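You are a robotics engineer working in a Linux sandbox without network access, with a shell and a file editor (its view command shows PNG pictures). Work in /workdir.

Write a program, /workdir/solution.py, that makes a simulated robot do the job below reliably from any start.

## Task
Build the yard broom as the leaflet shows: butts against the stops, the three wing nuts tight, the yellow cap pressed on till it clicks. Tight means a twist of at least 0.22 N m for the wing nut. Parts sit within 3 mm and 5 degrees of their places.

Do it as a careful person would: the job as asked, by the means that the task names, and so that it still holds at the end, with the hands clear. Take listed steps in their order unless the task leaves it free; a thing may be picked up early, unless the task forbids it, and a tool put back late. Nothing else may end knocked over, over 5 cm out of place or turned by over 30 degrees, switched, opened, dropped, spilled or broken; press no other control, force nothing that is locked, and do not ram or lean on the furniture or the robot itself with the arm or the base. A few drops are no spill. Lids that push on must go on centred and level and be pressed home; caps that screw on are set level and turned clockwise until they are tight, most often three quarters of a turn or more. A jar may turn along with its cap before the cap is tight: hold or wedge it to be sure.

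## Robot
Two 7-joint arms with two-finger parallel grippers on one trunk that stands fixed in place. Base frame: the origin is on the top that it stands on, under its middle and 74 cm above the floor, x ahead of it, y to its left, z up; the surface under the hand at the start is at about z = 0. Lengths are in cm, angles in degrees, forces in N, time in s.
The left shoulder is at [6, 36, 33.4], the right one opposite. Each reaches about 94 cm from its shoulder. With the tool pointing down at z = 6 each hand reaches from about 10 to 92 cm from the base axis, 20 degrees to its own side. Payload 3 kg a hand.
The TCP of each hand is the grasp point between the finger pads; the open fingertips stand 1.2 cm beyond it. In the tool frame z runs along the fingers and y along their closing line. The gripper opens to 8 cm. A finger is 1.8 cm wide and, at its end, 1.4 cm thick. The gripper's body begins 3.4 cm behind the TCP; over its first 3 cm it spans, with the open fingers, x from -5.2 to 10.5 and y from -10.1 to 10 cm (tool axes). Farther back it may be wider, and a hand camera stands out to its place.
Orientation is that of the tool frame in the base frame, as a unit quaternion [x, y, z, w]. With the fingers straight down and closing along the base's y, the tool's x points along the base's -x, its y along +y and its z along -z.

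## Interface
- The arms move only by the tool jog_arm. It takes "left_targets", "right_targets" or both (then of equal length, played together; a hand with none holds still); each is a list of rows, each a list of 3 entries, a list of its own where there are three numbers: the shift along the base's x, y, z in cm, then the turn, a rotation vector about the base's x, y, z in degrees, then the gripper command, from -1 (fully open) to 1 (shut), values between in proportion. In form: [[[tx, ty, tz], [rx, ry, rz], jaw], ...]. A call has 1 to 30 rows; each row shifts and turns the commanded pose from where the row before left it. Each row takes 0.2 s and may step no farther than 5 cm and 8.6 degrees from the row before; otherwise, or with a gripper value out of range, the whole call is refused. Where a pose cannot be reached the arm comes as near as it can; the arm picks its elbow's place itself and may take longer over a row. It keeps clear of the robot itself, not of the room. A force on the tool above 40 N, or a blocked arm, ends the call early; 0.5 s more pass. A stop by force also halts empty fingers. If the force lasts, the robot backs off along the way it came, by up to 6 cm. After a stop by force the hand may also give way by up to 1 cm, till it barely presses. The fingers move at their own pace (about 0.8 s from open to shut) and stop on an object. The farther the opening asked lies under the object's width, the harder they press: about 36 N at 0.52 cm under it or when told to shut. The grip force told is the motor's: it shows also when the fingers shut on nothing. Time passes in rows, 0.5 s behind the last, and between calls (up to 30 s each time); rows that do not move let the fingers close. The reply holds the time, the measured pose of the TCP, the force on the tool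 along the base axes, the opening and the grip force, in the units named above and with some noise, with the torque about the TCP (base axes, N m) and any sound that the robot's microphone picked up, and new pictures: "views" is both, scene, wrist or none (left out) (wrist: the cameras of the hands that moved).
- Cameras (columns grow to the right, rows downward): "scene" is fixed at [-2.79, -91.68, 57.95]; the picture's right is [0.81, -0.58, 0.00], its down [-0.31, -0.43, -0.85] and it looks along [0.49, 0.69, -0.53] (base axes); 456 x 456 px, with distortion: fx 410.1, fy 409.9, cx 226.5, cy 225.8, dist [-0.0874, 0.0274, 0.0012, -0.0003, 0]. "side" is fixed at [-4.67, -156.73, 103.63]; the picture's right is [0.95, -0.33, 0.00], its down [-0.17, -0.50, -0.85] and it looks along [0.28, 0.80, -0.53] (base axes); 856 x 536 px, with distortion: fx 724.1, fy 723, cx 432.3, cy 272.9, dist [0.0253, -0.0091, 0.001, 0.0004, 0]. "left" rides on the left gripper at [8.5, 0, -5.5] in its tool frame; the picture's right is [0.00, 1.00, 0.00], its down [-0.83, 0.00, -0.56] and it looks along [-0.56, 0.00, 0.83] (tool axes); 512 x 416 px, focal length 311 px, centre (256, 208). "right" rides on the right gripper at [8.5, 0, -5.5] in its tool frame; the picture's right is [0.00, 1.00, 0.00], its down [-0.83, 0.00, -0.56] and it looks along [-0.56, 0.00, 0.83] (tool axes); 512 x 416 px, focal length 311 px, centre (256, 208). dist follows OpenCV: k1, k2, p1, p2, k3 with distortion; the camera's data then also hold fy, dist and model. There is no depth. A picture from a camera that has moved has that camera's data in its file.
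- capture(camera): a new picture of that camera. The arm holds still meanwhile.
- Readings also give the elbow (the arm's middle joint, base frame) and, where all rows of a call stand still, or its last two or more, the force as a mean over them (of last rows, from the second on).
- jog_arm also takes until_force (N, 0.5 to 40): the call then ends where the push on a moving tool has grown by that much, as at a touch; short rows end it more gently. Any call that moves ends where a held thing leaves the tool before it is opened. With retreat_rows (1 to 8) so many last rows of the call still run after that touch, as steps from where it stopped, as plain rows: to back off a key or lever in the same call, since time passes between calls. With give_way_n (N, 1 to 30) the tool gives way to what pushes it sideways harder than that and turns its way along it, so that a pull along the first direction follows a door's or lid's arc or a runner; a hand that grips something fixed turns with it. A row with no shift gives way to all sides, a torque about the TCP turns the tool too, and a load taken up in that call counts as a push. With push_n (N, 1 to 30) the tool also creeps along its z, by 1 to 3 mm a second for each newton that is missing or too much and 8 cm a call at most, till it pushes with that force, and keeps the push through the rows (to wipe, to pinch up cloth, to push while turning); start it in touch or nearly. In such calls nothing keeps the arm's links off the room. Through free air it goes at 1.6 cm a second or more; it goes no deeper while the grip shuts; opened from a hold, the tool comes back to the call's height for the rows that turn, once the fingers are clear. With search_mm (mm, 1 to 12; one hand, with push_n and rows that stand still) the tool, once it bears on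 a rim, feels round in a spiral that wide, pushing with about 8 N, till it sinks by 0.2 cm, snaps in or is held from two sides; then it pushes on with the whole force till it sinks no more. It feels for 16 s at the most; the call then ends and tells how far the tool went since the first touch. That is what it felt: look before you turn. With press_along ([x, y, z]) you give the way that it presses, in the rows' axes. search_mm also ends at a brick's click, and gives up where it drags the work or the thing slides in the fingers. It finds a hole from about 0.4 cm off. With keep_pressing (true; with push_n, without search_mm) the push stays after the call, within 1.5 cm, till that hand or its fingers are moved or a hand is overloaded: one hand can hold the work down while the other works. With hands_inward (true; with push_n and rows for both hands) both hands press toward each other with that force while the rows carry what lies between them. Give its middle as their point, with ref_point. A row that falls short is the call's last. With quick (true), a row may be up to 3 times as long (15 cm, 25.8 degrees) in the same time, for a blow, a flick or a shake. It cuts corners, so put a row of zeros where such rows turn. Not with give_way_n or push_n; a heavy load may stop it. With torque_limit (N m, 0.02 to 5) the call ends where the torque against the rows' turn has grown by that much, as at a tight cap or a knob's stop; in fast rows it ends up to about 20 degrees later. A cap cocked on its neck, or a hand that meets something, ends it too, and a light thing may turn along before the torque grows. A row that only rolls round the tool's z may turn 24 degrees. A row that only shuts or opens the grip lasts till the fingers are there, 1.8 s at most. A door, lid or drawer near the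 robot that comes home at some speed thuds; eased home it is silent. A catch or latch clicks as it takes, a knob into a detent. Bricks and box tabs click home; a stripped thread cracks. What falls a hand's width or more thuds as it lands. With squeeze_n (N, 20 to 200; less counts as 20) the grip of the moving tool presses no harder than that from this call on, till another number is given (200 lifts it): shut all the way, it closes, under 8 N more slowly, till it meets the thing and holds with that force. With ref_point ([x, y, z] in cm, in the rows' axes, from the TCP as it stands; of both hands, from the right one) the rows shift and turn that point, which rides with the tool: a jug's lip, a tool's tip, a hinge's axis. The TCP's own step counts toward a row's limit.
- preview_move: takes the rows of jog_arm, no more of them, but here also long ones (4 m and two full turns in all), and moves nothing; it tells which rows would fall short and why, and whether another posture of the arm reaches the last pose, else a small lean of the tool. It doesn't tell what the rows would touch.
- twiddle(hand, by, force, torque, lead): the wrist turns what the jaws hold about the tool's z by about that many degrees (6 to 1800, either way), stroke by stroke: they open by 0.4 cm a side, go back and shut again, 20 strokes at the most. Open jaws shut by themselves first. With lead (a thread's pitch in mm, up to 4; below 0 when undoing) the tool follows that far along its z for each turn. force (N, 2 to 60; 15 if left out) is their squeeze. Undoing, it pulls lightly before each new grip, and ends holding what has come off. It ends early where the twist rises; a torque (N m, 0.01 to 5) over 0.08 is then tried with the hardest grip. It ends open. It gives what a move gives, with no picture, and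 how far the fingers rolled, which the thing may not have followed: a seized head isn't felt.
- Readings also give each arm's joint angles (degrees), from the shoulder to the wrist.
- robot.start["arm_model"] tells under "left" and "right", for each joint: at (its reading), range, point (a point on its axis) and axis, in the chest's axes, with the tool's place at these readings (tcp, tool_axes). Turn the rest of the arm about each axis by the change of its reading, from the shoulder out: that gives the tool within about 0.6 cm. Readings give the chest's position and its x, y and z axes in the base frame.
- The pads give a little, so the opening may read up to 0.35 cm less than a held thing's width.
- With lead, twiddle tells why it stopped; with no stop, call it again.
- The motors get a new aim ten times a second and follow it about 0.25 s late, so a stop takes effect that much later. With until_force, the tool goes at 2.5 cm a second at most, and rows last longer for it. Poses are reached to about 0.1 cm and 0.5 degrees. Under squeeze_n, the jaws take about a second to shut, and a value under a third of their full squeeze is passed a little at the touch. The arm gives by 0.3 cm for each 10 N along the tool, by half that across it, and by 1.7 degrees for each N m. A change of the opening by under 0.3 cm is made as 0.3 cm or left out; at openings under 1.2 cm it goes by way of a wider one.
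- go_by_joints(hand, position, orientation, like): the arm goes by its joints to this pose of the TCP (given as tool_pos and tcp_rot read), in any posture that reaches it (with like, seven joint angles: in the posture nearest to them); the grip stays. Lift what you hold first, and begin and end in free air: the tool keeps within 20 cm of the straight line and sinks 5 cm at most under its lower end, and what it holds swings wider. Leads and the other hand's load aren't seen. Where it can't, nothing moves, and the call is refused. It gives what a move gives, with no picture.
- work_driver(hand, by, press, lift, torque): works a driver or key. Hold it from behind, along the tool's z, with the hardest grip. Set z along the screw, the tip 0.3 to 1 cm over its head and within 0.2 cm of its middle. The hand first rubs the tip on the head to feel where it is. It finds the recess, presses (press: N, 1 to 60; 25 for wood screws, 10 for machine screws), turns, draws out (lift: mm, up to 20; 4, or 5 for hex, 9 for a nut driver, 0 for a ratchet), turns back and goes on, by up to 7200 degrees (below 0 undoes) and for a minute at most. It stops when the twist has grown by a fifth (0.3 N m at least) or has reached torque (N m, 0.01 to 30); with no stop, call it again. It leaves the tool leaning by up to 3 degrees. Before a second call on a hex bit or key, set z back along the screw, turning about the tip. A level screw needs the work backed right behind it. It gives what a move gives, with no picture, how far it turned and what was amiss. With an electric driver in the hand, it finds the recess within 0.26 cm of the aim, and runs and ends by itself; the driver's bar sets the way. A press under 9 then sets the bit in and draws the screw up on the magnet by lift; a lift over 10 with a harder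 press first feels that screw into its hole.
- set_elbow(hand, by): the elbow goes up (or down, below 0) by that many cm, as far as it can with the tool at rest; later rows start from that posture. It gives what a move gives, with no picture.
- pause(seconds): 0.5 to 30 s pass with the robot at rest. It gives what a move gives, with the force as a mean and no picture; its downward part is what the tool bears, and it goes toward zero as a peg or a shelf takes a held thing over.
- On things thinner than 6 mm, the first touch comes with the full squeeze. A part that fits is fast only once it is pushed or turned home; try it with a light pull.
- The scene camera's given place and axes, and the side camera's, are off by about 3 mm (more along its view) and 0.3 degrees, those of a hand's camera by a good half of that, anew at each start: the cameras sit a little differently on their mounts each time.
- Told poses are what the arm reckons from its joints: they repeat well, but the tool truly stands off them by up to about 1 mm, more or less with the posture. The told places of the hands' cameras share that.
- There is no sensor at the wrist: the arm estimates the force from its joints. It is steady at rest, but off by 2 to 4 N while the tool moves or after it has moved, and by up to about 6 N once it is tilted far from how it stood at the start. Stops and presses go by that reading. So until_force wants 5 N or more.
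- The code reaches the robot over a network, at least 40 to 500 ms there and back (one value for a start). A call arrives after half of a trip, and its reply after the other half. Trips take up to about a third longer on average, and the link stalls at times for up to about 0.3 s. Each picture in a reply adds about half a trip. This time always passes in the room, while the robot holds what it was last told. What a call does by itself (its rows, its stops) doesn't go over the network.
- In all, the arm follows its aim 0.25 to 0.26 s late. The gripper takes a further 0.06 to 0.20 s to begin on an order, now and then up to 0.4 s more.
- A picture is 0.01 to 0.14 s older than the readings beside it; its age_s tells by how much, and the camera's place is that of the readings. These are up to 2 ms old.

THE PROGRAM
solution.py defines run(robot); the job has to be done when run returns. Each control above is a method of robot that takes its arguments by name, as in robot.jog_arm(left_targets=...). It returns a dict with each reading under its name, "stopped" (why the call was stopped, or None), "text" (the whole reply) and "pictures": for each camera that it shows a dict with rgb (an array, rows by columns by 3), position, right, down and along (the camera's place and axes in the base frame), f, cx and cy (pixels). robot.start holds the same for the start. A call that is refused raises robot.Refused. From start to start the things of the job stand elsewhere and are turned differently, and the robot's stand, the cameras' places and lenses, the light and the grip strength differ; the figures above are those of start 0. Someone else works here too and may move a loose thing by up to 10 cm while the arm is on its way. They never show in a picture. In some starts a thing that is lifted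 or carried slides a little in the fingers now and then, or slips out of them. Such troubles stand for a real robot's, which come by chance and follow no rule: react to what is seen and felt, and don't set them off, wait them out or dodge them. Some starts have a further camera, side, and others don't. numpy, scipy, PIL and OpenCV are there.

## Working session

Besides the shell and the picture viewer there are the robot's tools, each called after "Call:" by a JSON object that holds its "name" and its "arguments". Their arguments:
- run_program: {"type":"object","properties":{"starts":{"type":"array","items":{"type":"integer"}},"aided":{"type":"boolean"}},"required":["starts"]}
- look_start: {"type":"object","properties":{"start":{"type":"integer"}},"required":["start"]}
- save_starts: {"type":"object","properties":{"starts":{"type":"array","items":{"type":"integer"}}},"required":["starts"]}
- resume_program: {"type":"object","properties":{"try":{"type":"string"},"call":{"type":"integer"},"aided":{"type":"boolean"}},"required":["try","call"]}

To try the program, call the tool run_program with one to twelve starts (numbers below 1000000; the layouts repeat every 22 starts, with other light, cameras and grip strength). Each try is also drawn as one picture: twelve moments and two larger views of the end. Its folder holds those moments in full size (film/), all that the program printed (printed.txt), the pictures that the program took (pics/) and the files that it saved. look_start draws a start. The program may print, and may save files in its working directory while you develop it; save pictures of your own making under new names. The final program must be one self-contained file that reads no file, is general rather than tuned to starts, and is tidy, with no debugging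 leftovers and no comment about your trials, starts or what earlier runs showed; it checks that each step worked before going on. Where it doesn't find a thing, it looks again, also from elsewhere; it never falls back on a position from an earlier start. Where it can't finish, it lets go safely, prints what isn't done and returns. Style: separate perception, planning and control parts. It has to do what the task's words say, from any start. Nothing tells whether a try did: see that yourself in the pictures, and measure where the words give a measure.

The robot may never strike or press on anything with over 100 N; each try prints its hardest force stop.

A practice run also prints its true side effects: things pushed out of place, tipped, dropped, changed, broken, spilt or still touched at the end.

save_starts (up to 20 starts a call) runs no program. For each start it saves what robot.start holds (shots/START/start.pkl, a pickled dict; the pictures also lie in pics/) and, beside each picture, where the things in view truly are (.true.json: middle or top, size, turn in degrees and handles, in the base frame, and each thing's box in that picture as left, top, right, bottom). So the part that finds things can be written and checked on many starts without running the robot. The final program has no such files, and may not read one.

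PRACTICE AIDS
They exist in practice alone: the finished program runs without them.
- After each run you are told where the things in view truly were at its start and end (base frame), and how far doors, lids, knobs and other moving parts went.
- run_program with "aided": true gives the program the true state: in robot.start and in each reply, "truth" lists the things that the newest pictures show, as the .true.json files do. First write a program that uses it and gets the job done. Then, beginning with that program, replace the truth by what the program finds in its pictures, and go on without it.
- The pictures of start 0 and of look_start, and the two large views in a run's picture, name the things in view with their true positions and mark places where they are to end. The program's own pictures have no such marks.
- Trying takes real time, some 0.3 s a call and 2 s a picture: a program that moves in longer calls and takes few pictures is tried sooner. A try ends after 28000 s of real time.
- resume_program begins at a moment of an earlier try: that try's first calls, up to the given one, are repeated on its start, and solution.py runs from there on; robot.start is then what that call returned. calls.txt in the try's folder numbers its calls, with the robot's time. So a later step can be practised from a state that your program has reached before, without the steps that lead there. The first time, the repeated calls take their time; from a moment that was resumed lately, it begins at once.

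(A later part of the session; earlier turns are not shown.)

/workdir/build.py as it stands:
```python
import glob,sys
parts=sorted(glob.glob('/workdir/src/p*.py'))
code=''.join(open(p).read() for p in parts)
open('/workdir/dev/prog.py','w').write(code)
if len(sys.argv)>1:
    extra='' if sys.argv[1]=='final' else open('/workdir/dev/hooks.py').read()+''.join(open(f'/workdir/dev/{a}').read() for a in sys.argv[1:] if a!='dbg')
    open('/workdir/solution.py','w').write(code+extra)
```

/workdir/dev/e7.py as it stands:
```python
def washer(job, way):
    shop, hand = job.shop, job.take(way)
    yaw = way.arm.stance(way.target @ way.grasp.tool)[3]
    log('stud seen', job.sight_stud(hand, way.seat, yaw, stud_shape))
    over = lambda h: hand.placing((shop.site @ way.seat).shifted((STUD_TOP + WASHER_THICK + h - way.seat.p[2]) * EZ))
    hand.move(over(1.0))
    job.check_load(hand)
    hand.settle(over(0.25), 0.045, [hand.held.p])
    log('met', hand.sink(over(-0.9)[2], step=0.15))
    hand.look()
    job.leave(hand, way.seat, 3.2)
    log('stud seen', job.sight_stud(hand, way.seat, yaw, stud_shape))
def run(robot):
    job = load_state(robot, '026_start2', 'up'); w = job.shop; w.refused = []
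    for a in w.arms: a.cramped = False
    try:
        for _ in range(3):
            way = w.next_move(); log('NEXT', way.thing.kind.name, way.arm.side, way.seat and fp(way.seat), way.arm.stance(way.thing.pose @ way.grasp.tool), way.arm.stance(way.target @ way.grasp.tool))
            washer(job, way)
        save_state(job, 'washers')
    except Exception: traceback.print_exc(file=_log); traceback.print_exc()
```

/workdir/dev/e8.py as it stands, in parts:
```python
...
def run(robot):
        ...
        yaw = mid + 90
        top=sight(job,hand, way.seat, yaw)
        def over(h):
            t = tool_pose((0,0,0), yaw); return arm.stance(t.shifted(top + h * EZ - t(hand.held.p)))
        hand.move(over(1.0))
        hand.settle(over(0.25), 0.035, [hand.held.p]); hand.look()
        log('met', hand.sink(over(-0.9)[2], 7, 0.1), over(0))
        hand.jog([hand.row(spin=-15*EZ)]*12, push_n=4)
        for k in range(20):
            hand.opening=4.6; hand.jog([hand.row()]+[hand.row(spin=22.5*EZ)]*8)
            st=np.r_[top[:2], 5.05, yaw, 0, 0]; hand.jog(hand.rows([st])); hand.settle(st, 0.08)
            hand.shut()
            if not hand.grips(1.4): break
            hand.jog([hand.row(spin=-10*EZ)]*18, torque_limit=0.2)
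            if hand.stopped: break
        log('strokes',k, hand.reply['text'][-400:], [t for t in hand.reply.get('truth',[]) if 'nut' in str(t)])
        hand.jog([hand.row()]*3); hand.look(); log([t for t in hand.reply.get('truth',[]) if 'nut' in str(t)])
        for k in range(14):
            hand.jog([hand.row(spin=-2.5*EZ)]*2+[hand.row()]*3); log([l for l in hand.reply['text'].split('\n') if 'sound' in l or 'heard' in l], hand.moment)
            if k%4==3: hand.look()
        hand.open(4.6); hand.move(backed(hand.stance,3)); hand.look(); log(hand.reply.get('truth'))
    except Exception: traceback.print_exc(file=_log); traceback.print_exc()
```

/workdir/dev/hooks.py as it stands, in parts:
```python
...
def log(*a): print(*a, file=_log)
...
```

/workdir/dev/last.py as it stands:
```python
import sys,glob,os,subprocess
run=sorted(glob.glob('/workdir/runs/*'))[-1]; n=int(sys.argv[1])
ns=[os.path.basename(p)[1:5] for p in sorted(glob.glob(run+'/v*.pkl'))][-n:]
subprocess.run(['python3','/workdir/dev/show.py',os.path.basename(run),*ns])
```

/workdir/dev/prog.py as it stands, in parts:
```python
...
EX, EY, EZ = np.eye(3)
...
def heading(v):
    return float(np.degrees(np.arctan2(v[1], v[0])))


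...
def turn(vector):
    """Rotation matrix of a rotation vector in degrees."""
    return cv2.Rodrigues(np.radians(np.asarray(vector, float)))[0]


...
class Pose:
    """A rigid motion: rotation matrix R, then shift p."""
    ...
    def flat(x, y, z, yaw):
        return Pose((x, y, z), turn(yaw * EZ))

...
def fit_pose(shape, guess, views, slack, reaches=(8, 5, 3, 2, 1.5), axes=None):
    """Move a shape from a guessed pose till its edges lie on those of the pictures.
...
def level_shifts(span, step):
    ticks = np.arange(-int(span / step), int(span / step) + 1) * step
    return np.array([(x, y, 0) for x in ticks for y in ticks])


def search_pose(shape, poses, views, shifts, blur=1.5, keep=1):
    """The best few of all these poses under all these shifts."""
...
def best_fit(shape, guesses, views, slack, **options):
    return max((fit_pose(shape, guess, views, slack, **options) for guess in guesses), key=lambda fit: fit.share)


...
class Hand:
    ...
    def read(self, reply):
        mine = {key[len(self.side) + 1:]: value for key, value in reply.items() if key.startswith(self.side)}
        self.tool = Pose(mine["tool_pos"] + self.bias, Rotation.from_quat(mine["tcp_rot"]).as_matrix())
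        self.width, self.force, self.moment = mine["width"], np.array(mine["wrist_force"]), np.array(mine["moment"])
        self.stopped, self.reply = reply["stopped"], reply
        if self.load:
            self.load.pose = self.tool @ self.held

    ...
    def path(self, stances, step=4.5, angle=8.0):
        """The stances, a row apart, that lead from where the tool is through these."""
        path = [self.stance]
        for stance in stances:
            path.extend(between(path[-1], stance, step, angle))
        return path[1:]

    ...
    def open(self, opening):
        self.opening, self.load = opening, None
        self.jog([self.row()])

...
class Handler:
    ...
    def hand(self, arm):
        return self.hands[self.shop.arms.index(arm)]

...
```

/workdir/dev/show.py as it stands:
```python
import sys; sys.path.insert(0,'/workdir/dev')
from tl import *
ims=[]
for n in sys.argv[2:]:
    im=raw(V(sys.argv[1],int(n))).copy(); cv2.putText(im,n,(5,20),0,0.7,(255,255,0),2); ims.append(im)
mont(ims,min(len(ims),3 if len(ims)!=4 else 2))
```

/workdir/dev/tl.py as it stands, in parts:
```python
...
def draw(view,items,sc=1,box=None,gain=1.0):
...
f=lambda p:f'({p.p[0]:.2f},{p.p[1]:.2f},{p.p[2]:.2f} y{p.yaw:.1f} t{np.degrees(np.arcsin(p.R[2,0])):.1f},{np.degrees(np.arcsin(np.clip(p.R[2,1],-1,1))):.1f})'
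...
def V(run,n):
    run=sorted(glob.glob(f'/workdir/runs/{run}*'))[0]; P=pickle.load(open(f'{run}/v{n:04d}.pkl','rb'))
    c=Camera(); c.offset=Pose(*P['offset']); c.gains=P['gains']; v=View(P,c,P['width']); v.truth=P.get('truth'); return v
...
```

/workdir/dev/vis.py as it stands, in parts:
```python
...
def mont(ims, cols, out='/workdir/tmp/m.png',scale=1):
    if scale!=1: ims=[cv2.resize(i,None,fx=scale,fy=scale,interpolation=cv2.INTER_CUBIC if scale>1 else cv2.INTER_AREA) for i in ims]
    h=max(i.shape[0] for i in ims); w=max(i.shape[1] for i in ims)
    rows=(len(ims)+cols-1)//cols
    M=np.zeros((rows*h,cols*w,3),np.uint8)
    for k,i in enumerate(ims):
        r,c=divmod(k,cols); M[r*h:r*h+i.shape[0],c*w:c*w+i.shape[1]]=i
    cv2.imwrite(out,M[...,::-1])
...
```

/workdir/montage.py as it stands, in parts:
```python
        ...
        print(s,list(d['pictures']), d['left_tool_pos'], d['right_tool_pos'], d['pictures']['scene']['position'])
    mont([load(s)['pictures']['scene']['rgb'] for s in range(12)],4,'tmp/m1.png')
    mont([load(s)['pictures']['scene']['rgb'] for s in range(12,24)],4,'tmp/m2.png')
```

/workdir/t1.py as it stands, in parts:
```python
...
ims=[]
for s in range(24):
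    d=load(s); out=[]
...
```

```bash
cd /workdir && sed -n '/^met True/,$p' runs/030_start2/log.txt | grep -v "w4.6[0-9] " | grep -v "R1 .*w1.35 e-[0-9]*   $" | cut -c1-700; python3 dev/last.py 6
```

```text
met True [ 20.56   7.06   6.14 206.27  -0.     0.  ]
  #965 1270.6 R12 [20.54  7.12  5.38] [26.1  0.1 -0. ] F[0.  1.1 1.7] Mz-0.02 w1.35 e6 {'push_n': 4}  
  #970 1284.2 R18 [20.49  7.07  5.02] [26.1 -0.1  0. ] F[ 2.2 -0.2  1.9] Mz-0.02 w1.35 e6 {'torque_limit': 0.2}  
  #974 1295.4 R18 [20.55  7.06  5.06] [26.2 -0.1  0. ] F[1.1 1.4 1.1] Mz-0.14 w1.35 e6 {'torque_limit': 0.2}  
  #978 1305.3 R18 [20.57  7.03  5.1 ] [25.9 -0.   0. ] F[2.7 0.1 0.2] Mz0.07 w1.35 e6 {'torque_limit': 0.2}  
  #983 1316.8 R18 [20.52  7.17  4.99] [26.3  0.2  0.1] F[0.6 1.8 0.4] Mz-0.08 w1.35 e6 {'torque_limit': 0.2}  
  #987 1327.3 R18 [20.54  7.01  5.06] [26.2  0.1  0.1] F[-0.1  1.4  0.5] Mz-0.03 w1.35 e6 {'torque_limit': 0.2}  
  #991 1339.0 R18 [20.45  7.07  5.09] [26.2 -0.  -0.1] F[ 1.5 -0.2 -0.3] Mz-0.07 w1.35 e6 {'torque_limit': 0.2}  
  #995 1348.0 R18 [20.56  7.1   5.1 ] [87.2  0.2  0. ] F[0.5 2.5 0.6] Mz0.02 w1.35 e3 {'torque_limit': 0.2} stopped in row 13 (right hand): the torque grew by the amount asked; the commanded pose is now the measured one {'stopped in row 13 (right hand)': 'the torque grew by the amount asked; the commanded pose is now the measured one'}
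strokes 6 right_grip_force: 25.7
right_joint angles: [85.5, 19.9, -11.5, 144.5, 14.2, 16.2, -26.2]
right_elbow: [9.11, -17.79, 60.39]
right joints allow a turn about the tool's z of: [170.0, -240.0]
chest position: [-0.01, 0.01, 33.4]
chest axes: [[1.0, 0.0, 0.0], [0.0, 1.0, 0.0], [0.0, 0.0, 1.0]]
stopped in row 13 (right hand): the torque grew by the amount asked; the commanded pose is now the measured one []
  #996 1349.1 R3 [20.56  7.1   5.1 ] [87.2  0.2  0. ] F[0.3 2.4 0.4] Mz0.0 w1.35 e3   
  #997 1349.9 R1 [20.56  7.1   5.1 ] [87.2  0.2  0. ] F[0.3 2.2 0.6] Mz0.02 w1.35 e3 {'views': 'wrist'}  
[]
  #998 1351.5 R5 [20.56  7.09  5.1 ] [82.5  0.2  0. ] F[ 2.1 -0.9  2.4] Mz0.08 w1.35 e3   
[] [0.23 0.12 0.08]
  #999 1353.0 R5 [20.54  7.1   5.07] [77.5  0.3 -0.1] F[1.6 0.6 0.9] Mz-0.15 w1.35 e3   
[] [-0.02  0.02 -0.15]
  #1000 1354.5 R5 [20.55  7.1   5.07] [72.5  0.2  0. ] F[ 1.2 -1.4  1.9] Mz-0.07 w1.35 e4   
[] [ 0.2  -0.01 -0.07]
  #1001 1356.1 R5 [20.56  7.1   5.07] [67.2  0.2  0. ] F[2.1 0.6 0.8] Mz-0.13 w1.35 e4   
[] [ 0.02  0.07 -0.13]
  #1002 1356.8 R1 [20.56  7.1   5.07] [67.2  0.2  0. ] F[2.  0.6 0.7] Mz-0.13 w1.35 e4 {'views': 'wrist'}  
  #1003 1358.4 R5 [20.56  7.09  5.07] [62.3  0.3 -0. ] F[0.8 1.1 0.8] Mz-0.15 w1.35 e4   
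[] [-0.1  -0.1  -0.15]
  #1004 1360.0 R5 [20.57  7.09  5.07] [57.2  0.3 -0. ] F[ 0.9 -0.8  1.1] Mz-0.05 w1.35 e4   
[] [ 0.21 -0.02 -0.05]
  #1005 1361.5 R5 [20.58  7.09  5.07] [52.3  0.2  0.1] F[ 0.5 -0.3 -0.1] Mz-0.16 w1.35 e4   
[] [ 0.2  -0.1  -0.16]
  #1006 1363.1 R5 [20.58  7.08  5.06] [47.4  0.3  0. ] F[1.2 0.3 0.5] Mz-0.09 w1.35 e5   
[] [ 0.19  0.06 -0.09]
  #1007 1363.8 R1 [20.58  7.08  5.07] [47.4  0.3  0. ] F[1.  0.2 0.5] Mz-0.08 w1.35 e5 {'views': 'wrist'}  
  #1008 1365.4 R5 [20.57  7.14  5.06] [42.2  0.3  0. ] F[ 1.2 -2.6  0.4] Mz-0.12 w1.35 e5   
[] [ 0.15 -0.09 -0.12]
  #1009 1367.0 R5 [20.57  7.13  5.06] [37.3  0.3  0. ] F[1.  0.4 1.2] Mz-0.05 w1.35 e5   
[] [ 0.    0.   -0.05]
  #1010 1368.5 R5 [20.58  7.13  5.06] [32.3  0.1 -0. ] F[0.7 0.8 2. ] Mz-0.08 w1.35 e5   
[] [-0.11 -0.02 -0.08]
  #1011 1370.1 R5 [20.57  7.11  5.06] [27.5  0.1 -0. ] F[-0.2 -0.9  1.8] Mz-0.05 w1.35 e6   
[] [ 0.16 -0.08 -0.05]
  #1012 1370.8 R1 [20.57  7.11  5.06] [27.4  0.1 -0. ] F[-0.3 -1.   1.6] Mz-0.08 w1.35 e6 {'views': 'wrist'}  
  #1013 1372.4 R5 [20.57  7.11  5.06] [22.4  0.1 -0. ] F[0.8 0.7 1.5] Mz-0.07 w1.35 e6   
[] [-0.02  0.03 -0.07]
  #1014 1374.0 R5 [20.57  7.1   5.05] [17.5  0.1 -0. ] F[ 0.  -0.3 -0.2] Mz-0.04 w1.35 e6   
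[] [ 0.07 -0.05 -0.04]
[{'name': 'grooved broom shell', 'centre': [31.8, 7.5, 2.4], 'size': [14.8, 24.0, 4.8], 'yaw': 72.0, 'tilt': 0, 'foot_top_z': [0.0, 4.8]}, {'name': 'broom bundle', 'centre': [30.6, -10.7, 1.5], 'size': [3.0, 3.0, 35.0], 'yaw': -96.0, 'tilt': 90, 'foot_top_z': [0.0, 3.0]}, {'name': 'broom bundle', 'centre': [16.9, -5.8, 1.5], 'size': [3.0, 3.0, 35.0], 'yaw': -114.0, 'tilt': 90, 'foot_top_z': [0.0, 3.0]}, {'name': 'broom bundle', 'centre': [19.6, -7.0, 1.5], 'size': [3.0, 3.0, 35.0], 'yaw': -112.0, 'tilt': 90, 'foot_top_z': [0.0, 3.0]}, {'name': 'broom bundle', 'centre': [22.3, -8.1, 1.5], 'size': [3.0, 3.0, 35.0], 'yaw': -108.0, 'tilt': 90, 'foot_top_z': [0.0, 3.0]}, {'name': 'broom bundle', 
```

View /workdir/tmp/m.png

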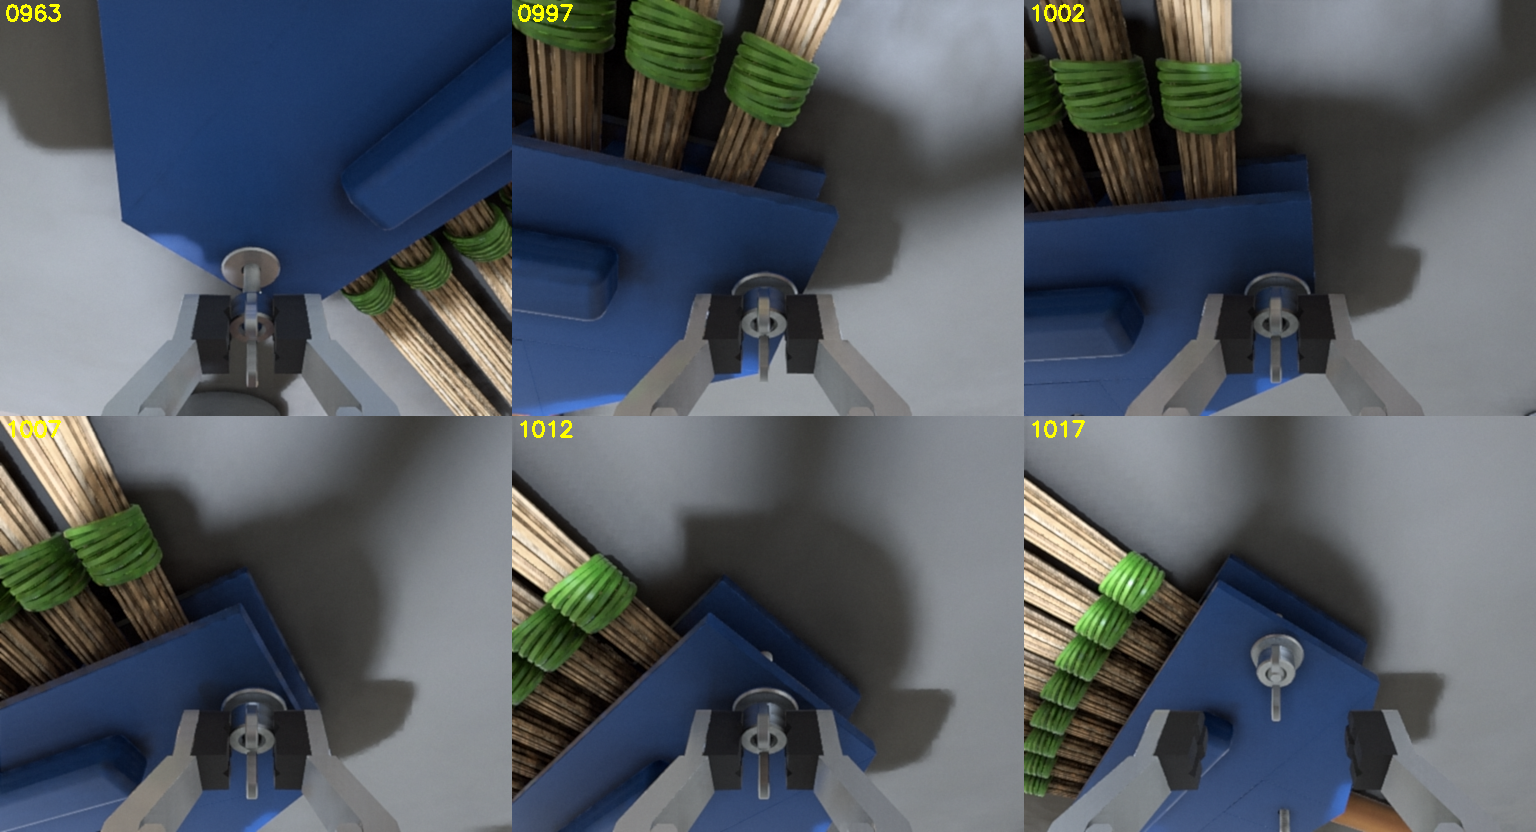

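```bash
cd /workdir && python3 - <<'E'
s=open('dev/e8.py').read()
s=s.replace("torque_limit=0.2)","torque_limit=0.35)").replace("range(20)","range(24)")
s=s.replace("log('strokes',k, hand.reply['text'][-400:], [t for t in hand.reply.get('truth',[]) if 'nut' in str(t)])","log('strokes',k)")
s=s.replace("; log([l for l in hand.reply['text'].split('\\n') if 'sound' in l or 'heard' in l], hand.moment)","")
s=s.replace("log(hand.reply.get('truth'))","log([t for t in hand.reply.get('truth',[]) if 'bundle' not in str(t)])")
s=s.replace("range(14)","range(12)")
open('dev/e8.py','w').write(s)
E
python3 build.py e8.py
```

```text
(no output)
```

Call:
{"name": "resume_program", "arguments": {"try": "026_start2", "call": 922, "aided": true}}

```text
start 2: the program ran to its end; ended at 1453 s after 131 calls; force stops 0; side effects: none; picture: runs/031_start2/film.png
truly, at the start (base frame, cm): grooved broom shell middle [31.6, 27.9, 2.4], turned -100.0 degrees; broom bundle middle [15.1, -12.5, 1.2], turned -68.0 degrees; broom bundle middle [26.8, -21.0, 1.2], turned -90.0 degrees; broom bundle middle [31.6, -21.0, 1.2], turned -90.0 degrees; broom bundle middle [36.4, -21.0, 1.2], turned -90.0 degrees; broom bundle middle [41.2, -21.0, 1.2], turned -90.0 degrees; broom bundle middle [46.0, -21.0, 1.2], turned -90.0 degrees; broom bundle middle [50.7, -21.6, 1.2], turned -91.0 degrees; broom bundle middle [60.5, -16.3, 1.2], turned -85.0 degrees; broom handle middle [28.5, 13.3, 1.2], turned 179.0 degrees; handle grip middle [69.3, -12.2, 5.5], turned 17.0 degrees; clamp bar middle [55.8, 28.2, 2.2], turned 2.0 degrees; broom head cover middle [62.8, 56.3, 1.1], turned 98.0 degrees; washer middle [49.8, 39.6, 1.8], turned 92.0 degrees; washer middle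 [50.0, 34.6, 1.8], turned 92.0 degrees; washer middle [50.1, 29.6, 1.8], turned 92.0 degrees
truly, at the end (base frame, cm): grooved broom shell middle [30.5, 0.5, 2.4], turned 37.0 degrees; broom bundle middle [18.7, -13.5, 1.5], turned -51.0 degrees; broom bundle middle [10.7, -1.8, 1.5], turned -62.0 degrees; broom bundle middle [11.8, -4.2, 1.5], turned -60.0 degrees; broom bundle middle [13.4, -6.6, 1.5], turned -57.0 degrees; broom bundle middle [15.1, -9.0, 1.5], turned -55.0 degrees; broom bundle middle [22.7, -17.8, 1.5], turned -142.0 degrees; broom bundle middle [16.9, -11.3, 1.5], turned -53.0 degrees; broom bundle middle [20.6, -15.7, 1.5], turned -49.0 degrees; broom handle middle [44.2, 11.7, 1.4], turned -143.0 degrees; handle grip middle [32.1, 53.7, 1.5], turned 106.0 degrees; broom head cover middle [30.4, 0.7, 5.0], turned 36.0 degrees; washer middle [59.2, 35.7, 1.8], turned 91.0 degrees; washer middle [59.2, 30.7, 1.8], turned 91.0 degrees; washer middle [21.0, 6.7, 3.1], turned 122.0 degrees; hanging cap middle [50.5, 4.3, 1.4], turned 48.0 degrees
```

```bash
cd /workdir && sed -n '/^met True/,$p' runs/031_start2/log.txt | grep -v "w4.6[0-9] " | grep -v "R1 .*w1.35 e-[0-9]*   $" | cut -c1-150; tail -1 runs/031_start2/log.txt; python3 dev/last.py 6
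```

```text
met True
  #939 1224.9 L1 [20.51  6.96  5.87] [-107.1   -1.1   -0. ] F[ 1.1 -0.5 -0.3] Mz0.07 w1.97 e4 {'views': 'wrist'}  
  #940 1225.9 L1 [20.51  6.96  5.86] [-107.1   -1.1   -0. ] F[ 1.1 -0.5 -0.4] Mz0.07 w3.16 e4   
  #941 1227.3 L4 [20.43  6.82 12.87] [-107.2   -1.1   -0.1] F[ 0.9  0.6 -0.9] Mz-0.15 w3.16 e-6   
  #943 1229.5 go_by_joints L0 [20.48  6.82 12.92] [-107.1   -1.2    0.2] F[ 0.7 -0.9  0.5] Mz0.01 w3.16 e-0 {'hand': 'left', 'position': [20.43, 6.82,
  #944 1230.8 L4 [18.54  0.89 10.76] [-107.1   -0.2   -0.4] F[-1.3  0.1 -0.9] Mz-0.06 w3.16 e-0   
  #945 1231.5 L1 [18.54  0.89 10.75] [-107.1   -0.1   -0.3] F[-1.2  0.4 -1. ] Mz-0.07 w3.16 e-0 {'views': 'wrist'}  
stud [ 0.6  -0.19  0.  ] 0.45 22
stud seen False
  #947 1236.3 L20 [33.44 51.91 42.02] [30.3  0.3  0.2] F[-0.7  0.6 -2.1] Mz-0.05 w3.16 e9   
  #949 1241.6 R21 [58.32 14.17  8.36] [48.8 -0.1  0. ] F[-0.8  0.8  0.3] Mz-0.09 w2.86 e-6   
  #950 1242.4 R1 [58.37 14.19  8.38] [48.7  0.   0.1] F[-0.1  0.7 -0.1] Mz-0.07 w2.86 e-6 {'views': 'wrist'}  
refit wing nut (54.40,9.63,0.00 y-131.2 t0.0,0.0) -> (54.01,9.41,0.00 y-134.0 t0.0,0.0) 0.63 99
  #951 1244.4 R3 [53.95  9.46  4.44] [46.3  0.1 -0.2] F[-0.2 -0.5  0.8] Mz-0.12 w2.86 e-7   
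  #952 1246.3 R7 [54.01  9.57  1.3 ] [46.3  0.1 -0.2] F[ 1.1 -1.1  2.2] Mz0.09 w2.86 e-7 {'until_force': 8.0}  
width 1.35 expected 1.4
  #954 1248.8 R4 [54.    9.45  8.3 ] [46.3 -0.  -0.1] F[ 0.5 -0.4 -0.1] Mz-0.15 w1.35 e-7   
mid 116.28023696437711 [0.04 0.   1.26]
  #956 1254.0 R23 [14.92  4.43 10.8 ] [-154.     0.1    0.1] F[ 3.  -1.   0.3] Mz-0.08 w1.35 e-13   
  #957 1254.8 R1 [14.93  4.43 10.8 ] [-154.1    0.1    0.1] F[ 3.  -1.1  0.3] Mz-0.08 w1.35 e-13 {'views': 'wrist'}  
ring [-0.1  -0.05  0.08] 1.0
  #958 1257.5 go_by_joints R0 [14.98  4.46 10.75] [-154.1    0.2   -0.1] F[-0.4 -0.5 -1. ] Mz-0.23 w1.35 e-1 {'hand': 'right', 'position': [14.93, 4.4
  #959 1259.2 R2 [20.26  7.06  7.22] [-153.9   -0.1    0.1] F[ 1.3 -0.9  0.6] Mz-0.13 w1.35 e-2   
  #960 1260.8 R5 [20.47  7.14  6.28] [-153.4    0.     0.1] F[0.6 0.4 2.5] Mz-0.03 w1.35 e-2   
  #961 1262.3 R5 [20.46  7.08  6.34] [-153.9    0.     0.1] F[0.8 0.6 1. ] Mz-0.09 w1.35 e-2   
  #962 1263.9 R5 [20.43  7.08  6.33] [-153.9    0.    -0.4] F[ 0.2 -1.6  1.7] Mz-0.07 w1.35 e-2   
  #963 1264.6 R1 [20.42  7.06  6.32] [-153.9    0.    -0.4] F[ 0.3 -1.6  1.7] Mz-0.08 w1.35 e-2 {'views': 'wrist'}  
  #964 1267.7 R12 [20.43  7.04  5.39] [-153.9    0.    -0.4] F[ 0.3 -0.6  1.1] Mz0.03 w1.35 e-2 {'until_force': 7} stopped in row 12 (right hand): the
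met True [ 20.46   7.05   6.06 206.28  -0.     0.  ]
  #965 1270.6 R12 [20.36  7.03  5.33] [26.1 -0.1 -0.2] F[ 1.7 -1.4  5.6] Mz0.01 w1.35 e5 {'push_n': 4}  
  #969 1279.9 R18 [20.52  7.14  5.08] [25.8 -0.   0. ] F[0.4 2.5 0.9] Mz-0.11 w1.35 e5 {'torque_limit': 0.35}  
  #974 1290.3 R18 [20.57  7.14  5.03] [26.3  0.1 -0.2] F[ 0.8  2.1 -0.1] Mz0.06 w1.35 e5 {'torque_limit': 0.35}  
  #978 1301.5 R18 [20.51  7.13  5.06] [25.7 -0.1 -0.4] F[0.6 0.4 0. ] Mz-0.16 w1.35 e6 {'torque_limit': 0.35}  
  #982 1310.7 R18 [20.52  7.16  5.03] [26.  -0.3  0.1] F[1.  0.3 3.5] Mz0.0 w1.35 e6 {'torque_limit': 0.35}  
  #986 1319.5 R18 [20.55  7.08  5.  ] [25.8  0.   0.1] F[0.1 0.6 1.1] Mz0.04 w1.35 e5 {'torque_limit': 0.35}  
  #991 1331.0 R18 [20.57  7.13  5.03] [26.5 -0.1  0. ] F[ 2.6 -0.8  0.9] Mz-0.02 w1.35 e5 {'torque_limit': 0.35}  
  #995 1340.4 R18 [20.51  7.11  5.04] [25.8  0.1 -0.2] F[0.5 0.3 0.6] Mz-0.04 w1.35 e5 {'torque_limit': 0.35}  
  #999 1350.1 R18 [20.48  7.05  5.01] [25.9  0.1 -0.1] F[0.6 1.  1.9] Mz-0.01 w1.35 e5 {'torque_limit': 0.35}  
  #1003 1359.5 R18 [20.51  7.14  5.05] [26.   0.1  0.2] F[ 1.8 -1.8  1.3] Mz-0.17 w1.35 e5 {'torque_limit': 0.35}  
  #1007 1368.3 R18 [20.52  7.1   5.  ] [25.4 -0.  -0.1] F[1.2 0.7 0.8] Mz-0.17 w1.35 e5 {'torque_limit': 0.35}  
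  #1010 1373.2 R1 [20.47  7.12  5.1 ] [-154.     0.1    0.2] F[ 1.1 -0.6  0.5] Mz-0.15 w1.32 e-3   
  #1011 1378.2 R18 [20.5   7.15  5.08] [25.5  0.1  0.2] F[0.4 0.5 0.5] Mz-0.16 w1.32 e5 {'torque_limit': 0.35}  
  #1014 1382.8 R1 [20.49  7.15  5.1 ] [-153.9    0.4   -0.3] F[ 1.9 -0.5  0.3] Mz-0.07 w1.32 e-3   
  #1015 1387.0 R18 [20.49  7.14  5.04] [25.8  0.1 -0. ] F[0.8 0.  1.7] Mz-0.02 w1.32 e5 {'torque_limit': 0.35}  
  #1018 1392.2 R1 [20.52  7.11  5.08] [-153.9    0.3   -0.4] F[ 1.6 -0.7  1.5] Mz-0.04 w1.32 e-3   
  #1019 1397.5 R18 [20.53  7.15  5.02] [26.  -0.1 -0.2] F[1.1 3.1 1.9] Mz-0.07 w1.32 e6 {'torque_limit': 0.35}  
  #1022 1402.2 R1 [20.49  7.16  5.07] [-154.2    0.1    0.2] F[ 1.  -0.6 -0.9] Mz-0.1 w1.32 e-3   
  #1023 1407.1 R18 [20.49  7.17  5.02] [26.1  0.2  0.1] F[-1.1 -0.4  0.8] Mz-0.17 w1.32 e5 {'torque_limit': 0.35}  
  #1026 1411.8 R1 [20.49  7.06  5.07] [-154.     0.1   -0.1] F[0.  1.7 0.3] Mz-0.14 w1.32 e-3   
  #1027 1417.9 R18 [20.5   7.08  5.01] [26.2  0.2 -0.1] F[0.8 1.  1.4] Mz-0.04 w1.32 e5 {'torque_limit': 0.35}  
  #1032 1425.5 R1 [20.5   7.13  5.13] [-153.7    0.1    0.2] F[ 1.5 -0.9  1.6] Mz-0.1 w1.32 e-3   
  #1033 1427.4 R18 [20.48  7.15  5.13] [171.4   0.1   0.1] F[1.  1.1 1. ] Mz-0.11 w1.38 e-1 {'torque_limit': 0.35} stopped in row 5 (right hand): the 
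strokes 15
  #1034 1428.5 R3 [20.48  7.15  5.13] [171.5   0.1   0.1] F[0.7 1.1 1.3] Mz-0.1 w1.38 e-1   
  #1035 1429.3 R1 [20.48  7.15  5.13] [171.6   0.1   0.1] F[0.8 1.1 1.3] Mz-0.08 w1.38 e-1 {'views': 'wrist'}  
[]
  #1036 1430.9 R5 [20.48  7.16  5.13] [167.1   0.1   0.1] F[0.9 0.7 2.4] Mz0.36 w1.38 e-1   
  #1037 1432.4 R5 [20.48  7.18  5.15] [162.3   0.1   0. ] F[ 1.2  0.9 -0.1] Mz0.52 w1.38 e-1   
  #1038 1434.0 R5 [20.51  7.14  5.15] [157.5   0.1   0. ] F[-0.2  1.9  1.8] Mz0.29 w1.4 e-1   
  #1039 1435.5 R5 [20.43  7.15  5.15] [152.5   0.1  -0.1] F[ 2.7 -0.3  0.7] Mz0.46 w1.43 e-1   
  #1040 1436.3 R1 [20.43  7.15  5.15] [152.5   0.1  -0.1] F[ 2.6 -0.3  0.6] Mz0.45 w1.43 e-1 {'views': 'wrist'}  
  #1041 1437.9 R5 [20.46  7.13  5.11] [147.6   0.1  -0.1] F[1.9 0.3 1.2] Mz0.43 w1.43 e-0   
  #1042 1439.4 R5 [20.44  7.19  5.13] [142.4   0.   -0.1] F[ 2.2  0.5 -0.6] Mz0.46 w1.43 e-0   
  #1043 1441.0 R5 [20.47  7.12  5.12] [137.4   0.1  -0.1] F[ 1.8 -1.2  0.8] Mz0.46 w1.43 e0   
  #1044 1442.5 R5 [20.42  7.2   5.12] [133.2   0.   -0.1] F[0.8 3.4 1.2] Mz0.76 w1.51 e0   
  #1045 1443.3 R1 [20.42  7.2   5.12] [133.2   0.   -0.1] F[1.  3.4 1.3] Mz0.74 w1.51 e0 {'views': 'wrist'}  
  #1046 1444.8 R5 [20.46  7.2   5.12] [128.2   0.2   0.1] F[1.5 0.4 0.4] Mz0.97 w1.78 e0   
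  #1047 1446.4 R5 [20.42  7.21  5.12] [123.9   0.3   0.2] F[1.4 3.5 0.5] Mz1.33 w2.02 e1   
  #1048 1448.0 R5 [20.48  7.2   5.14] [119.5   0.3   0. ] F[ 0.8  4.1 -0.9] Mz1.63 w2.32 e1   
  #1049 1449.5 R5 [20.5   7.15  5.12] [112.2   0.4  -0.2] F[ 0.6  3.  -0.6] Mz0.33 w2.13 e1   
  #1050 1450.3 R1 [20.5   7.15  5.12] [112.2   0.3  -0.2] F[ 1.   2.7 -0.6] Mz0.3 w2.13 e1 {'views': 'wrist'}  
[{'name': 'grooved broom shell', 'centre': [30.5, 0.5, 2.4], 'size': [14.8, 24.0, 4.8], 'yaw': 37.0, 'tilt': 0, 'foot_top_z': [0.0, 4.8]}, {'name': 'b
[{'name': 'grooved broom shell', 'centre': [30.5, 0.5, 2.4], 'size': [14.8, 24.0, 4.8], 'yaw': 37.0, 'tilt': 0, 'foot_top_z': [0.0, 4.8]}, {'name': 'broom handle', 'centre': [44.2, 11.7, 1.4], 'size': [2.4, 2.4, 33.0], 'yaw': -143.0, 'tilt': 91, 'foot_top_z': [-0.2, 3.0]}, {'name': 'handle grip', 'centre': [32.1, 53.7, 1.5], 'size': [2.9, 2.9, 11.0], 'yaw': 106.0, 'tilt': 90, 'foot_top_z': [-0.5, 3.6]}, {'name': 'broom head cover', 'centre': [30.4, 0.7, 5.0], 'size': [14.8, 24.0, 2.2], 'yaw': 36.0, 'tilt': 9, 'foot_top_z': [2.0, 8.0]}, {'name': 'washer', 'centre': [59.2, 35.7, 1.8], 'size': [2.0, 2.0, 0.2], 'yaw': 91.0, 'tilt': 0, 'foot_top_z': [1.7, 1.9]}, {'name': 'washer', 'centre': [59.2, 30.7, 1.8], 'size': [2.0, 2.0, 0.2], 'yaw': 91.0, 'tilt': 0, 'foot_top_z': [1.7, 1.9]}, {'name': 'washer', 'centre': [21.0, 6.7, 3.1], 'size': [2.0, 2.0, 0.2], 'yaw': 122.0, 'tilt': 9, 'foot_top_z': [2.8, 3.3]}, {'name': 'hanging cap', 'centre': [50.5, 4.3, 1.4], 'size': [2.8, 2.8, 4.3], 'yaw': 48.0, 'tilt': 90, 'foot_top_z': [-0.5, 3.3]}]
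```

View /workdir/tmp/m.png

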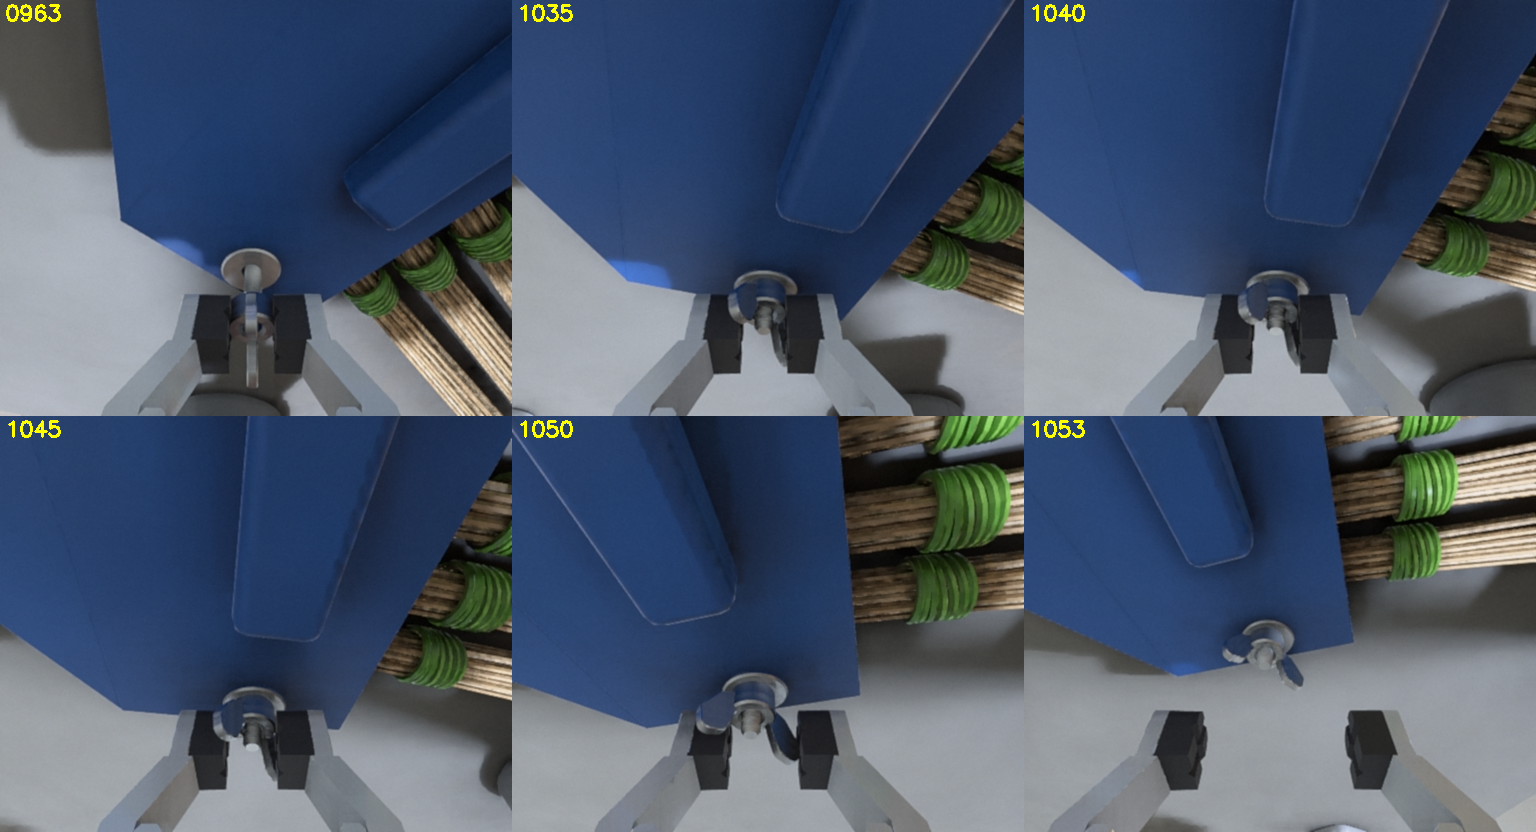

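```bash
cd /workdir && grep -i -E "sound|crack|click|heard" runs/031_start2/log.txt | cut -c1-300 | head; sed -n '1,22p' runs/031_start2/log.txt | cut -c1-170; cat > tmp/a.py <<'E'
import sys; sys.path.insert(0,'/workdir/dev')
from tl import *
g=Pose.flat(31.7,7.7,2.75,73)
for n in (963,1035,1040,1045):
    v=V('031',n)
    G=search_pose(cover_shape,[Pose.flat(20.5,7.1,0,-d)@Pose((-20.5,-7.1,0))@g for d in np.arange(0,40,1.)],[v],level_shifts(.3,.1))
    a=fit_pose(cover_shape,G[0],[v],(.3,.3,.3,3,3,2)); print(n,f(a.pose),round(a.share,2),heading(-v.tool.R[:,0]))
ims=[]
for n in (932,936,939):
    try: v=V('031',n)
    except Exception: continue
    ims.append(draw(v,[],4,(196,260,316,380) if n>933 else (196,0,316,120),1.3))
mont(ims,3)
E
python3 tmp/a.py; ls runs/031_start2/v09[23]*
```

```text
  #924 1205.4 L22 [44.3  29.41  9.88] [-178.4   -0.3   -0.2] F[-0.4  1.1 -1.3] Mz-0.08 w3.46 e1   
  #925 1206.2 L1 [44.31 29.4   9.87] [-178.3   -0.2   -0.2] F[-0.6  1.2 -1.2] Mz-0.07 w3.46 e1 {'views': 'wrist'}  
refit washer (50.29,29.71,1.90 y1.5 t0.0,0.0) -> (50.29,29.73,1.90 y1.5 t0.0,0.0) 0.92 52
  #926 1207.4 L3 [50.22 29.68  5.77] [-178.5    0.2   -0.1] F[-1.9  0.1 -0.7] Mz0.04 w3.46 e3   
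  #927 1209.1 L6 [50.18 29.7   2.85] [-178.4    0.1   -0.1] F[-0.2  0.   0. ] Mz0.13 w3.46 e3 {'until_force': 8.0}  
  #928 1210.1 L1 [50.17 29.71  2.86] [-178.9    0.1   -0.1] F[-0.3  0.   0. ] Mz0.18 w1.97 e3   
width 1.97 expected 2.16
  #929 1211.4 L4 [50.13 29.71  9.87] [-178.7    0.1   -0.1] F[ 0.9 -0.3 -1.9] Mz-0.13 w1.97 e2   
  #931 1215.0 L15 [18.7   0.84 10.92] [-107.1    0.1   -0.1] F[ 0.8 -0.6 -0.3] Mz-0.17 w1.97 e-0   
  #932 1215.8 L1 [18.7   0.84 10.92] [-107.1    0.    -0.2] F[ 0.8 -0.6 -0.2] Mz-0.17 w1.97 e-0 {'views': 'wrist'}  
stud [-0.02  0.05  0.  ] 0.91 22
stud seen True
  #933 1217.9 go_by_joints L0 [18.7   0.84 10.92] [-107.1    0.    -0.2] F[ 0.9 -0.8 -0.3] Mz-0.17 w1.97 e-0 {'hand': 'left', 'position': [18.7, 0.84, 10.92], 'orientatio
  #934 1218.9 L2 [20.51  7.04  6.96] [-107.     0.1   -0.1] F[-0.6  0.9 -0.6] Mz-0.1 w1.97 e2   
  #935 1219.6 L1 [20.52  6.99  6.98] [-107.1    0.    -0.2] F[-1.   0.9 -0.4] Mz-0.12 w1.97 e2 {'views': 'wrist'}  
in hand washer [ 0.01  0.   -0.02] [-0.09 -1.17 -0.09] 0.83 36
  #936 1221.2 L5 [20.45  7.08  6.19] [-106.6   -1.1   -0. ] F[ 0.2  0.7 -1. ] Mz-0.01 w1.97 e4   
  #937 1222.8 L5 [20.5   6.97  6.23] [-107.1   -1.1   -0. ] F[ 0.9  0.3 -0.6] Mz0.09 w1.97 e4   
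  #938 1224.2 L8 [20.52  6.96  5.87] [-107.1   -1.1   -0. ] F[ 1.3 -0.1  0.1] Mz0.07 w1.97 e4 {'until_force': 6.0} stopped in row 4 (left hand): the force on the tool cha
met True
  #939 1224.9 L1 [20.51  6.96  5.87] [-107.1   -1.1   -0. ] F[ 1.1 -0.5 -0.3] Mz0.07 w1.97 e4 {'views': 'wrist'}  
  #940 1225.9 L1 [20.51  6.96  5.86] [-107.1   -1.1   -0. ] F[ 1.1 -0.5 -0.4] Mz0.07 w3.16 e4   
963 (31.69,7.60,2.79 y73.4 t1.1,-0.3) 0.66 -153.8975006427233
1035 (31.75,5.11,2.72 y59.3 t-0.4,-0.8) 0.41 171.57042123228348
1040 (31.04,2.94,2.75 y47.4 t-0.4,-0.5) 0.5 152.58102718334823
1045 (29.43,0.13,2.94 y32.3 t0.1,-2.6) 0.56 133.2539712860416
runs/031_start2/v0925.pkl
runs/031_start2/v0932.pkl
runs/031_start2/v0935.pkl
runs/031_start2/v0939.pkl
```

```bash
cd /workdir && cat > tmp/a.py <<'E'
import sys; sys.path.insert(0,'/workdir/dev')
from tl import *
g=Pose.flat(31.7,7.7,2.75,73); ims=[]
for n in (963,1035,1040,1045,1050,1053):
    v=V('031',n)
    G=search_pose(cover_shape,[Pose.flat(20.5,7.1,0,-d)@Pose((-20.5,-7.1,0))@g@Pose((-3.9,8,0),turn(-t*EX))@Pose((3.9,-8,0)) for d in np.arange(0,44,1.) for t in (0,3,6,9)],[v],level_shifts(.3,.15),keep=3)
    a=best_fit(cover_shape,G,[v],(.3,.3,.3,3,3,2)); print(n,f(a.pose),round(a.share,2),heading(-v.tool.R[:,0]))
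    ims.append(draw(v,[(cover_shape,a.pose)],2)[::2,::2] if 0 else draw(v,[(cover_shape,a.pose)],1.001))
mont(ims,3)
E
python3 tmp/a.py
```

```text
963 (31.68,7.63,2.76 y73.5 t0.8,-0.3) 0.66 -153.8975006427233
1035 (31.80,6.08,3.94 y66.2 t1.4,-8.2) 0.67 171.57042123228348
1040 (31.31,3.58,3.88 y53.2 t1.5,-7.8) 0.66 152.58102718334823
1045 (29.71,0.49,3.80 y35.8 t1.9,-7.2) 0.73 133.2539712860416
1050 (30.04,0.94,3.57 y36.1 t-1.1,-8.5) 0.65 112.20654230932442
1053 (29.78,1.13,2.59 y35.5 t-2.8,-0.8) 0.43 111.66899453533554
```

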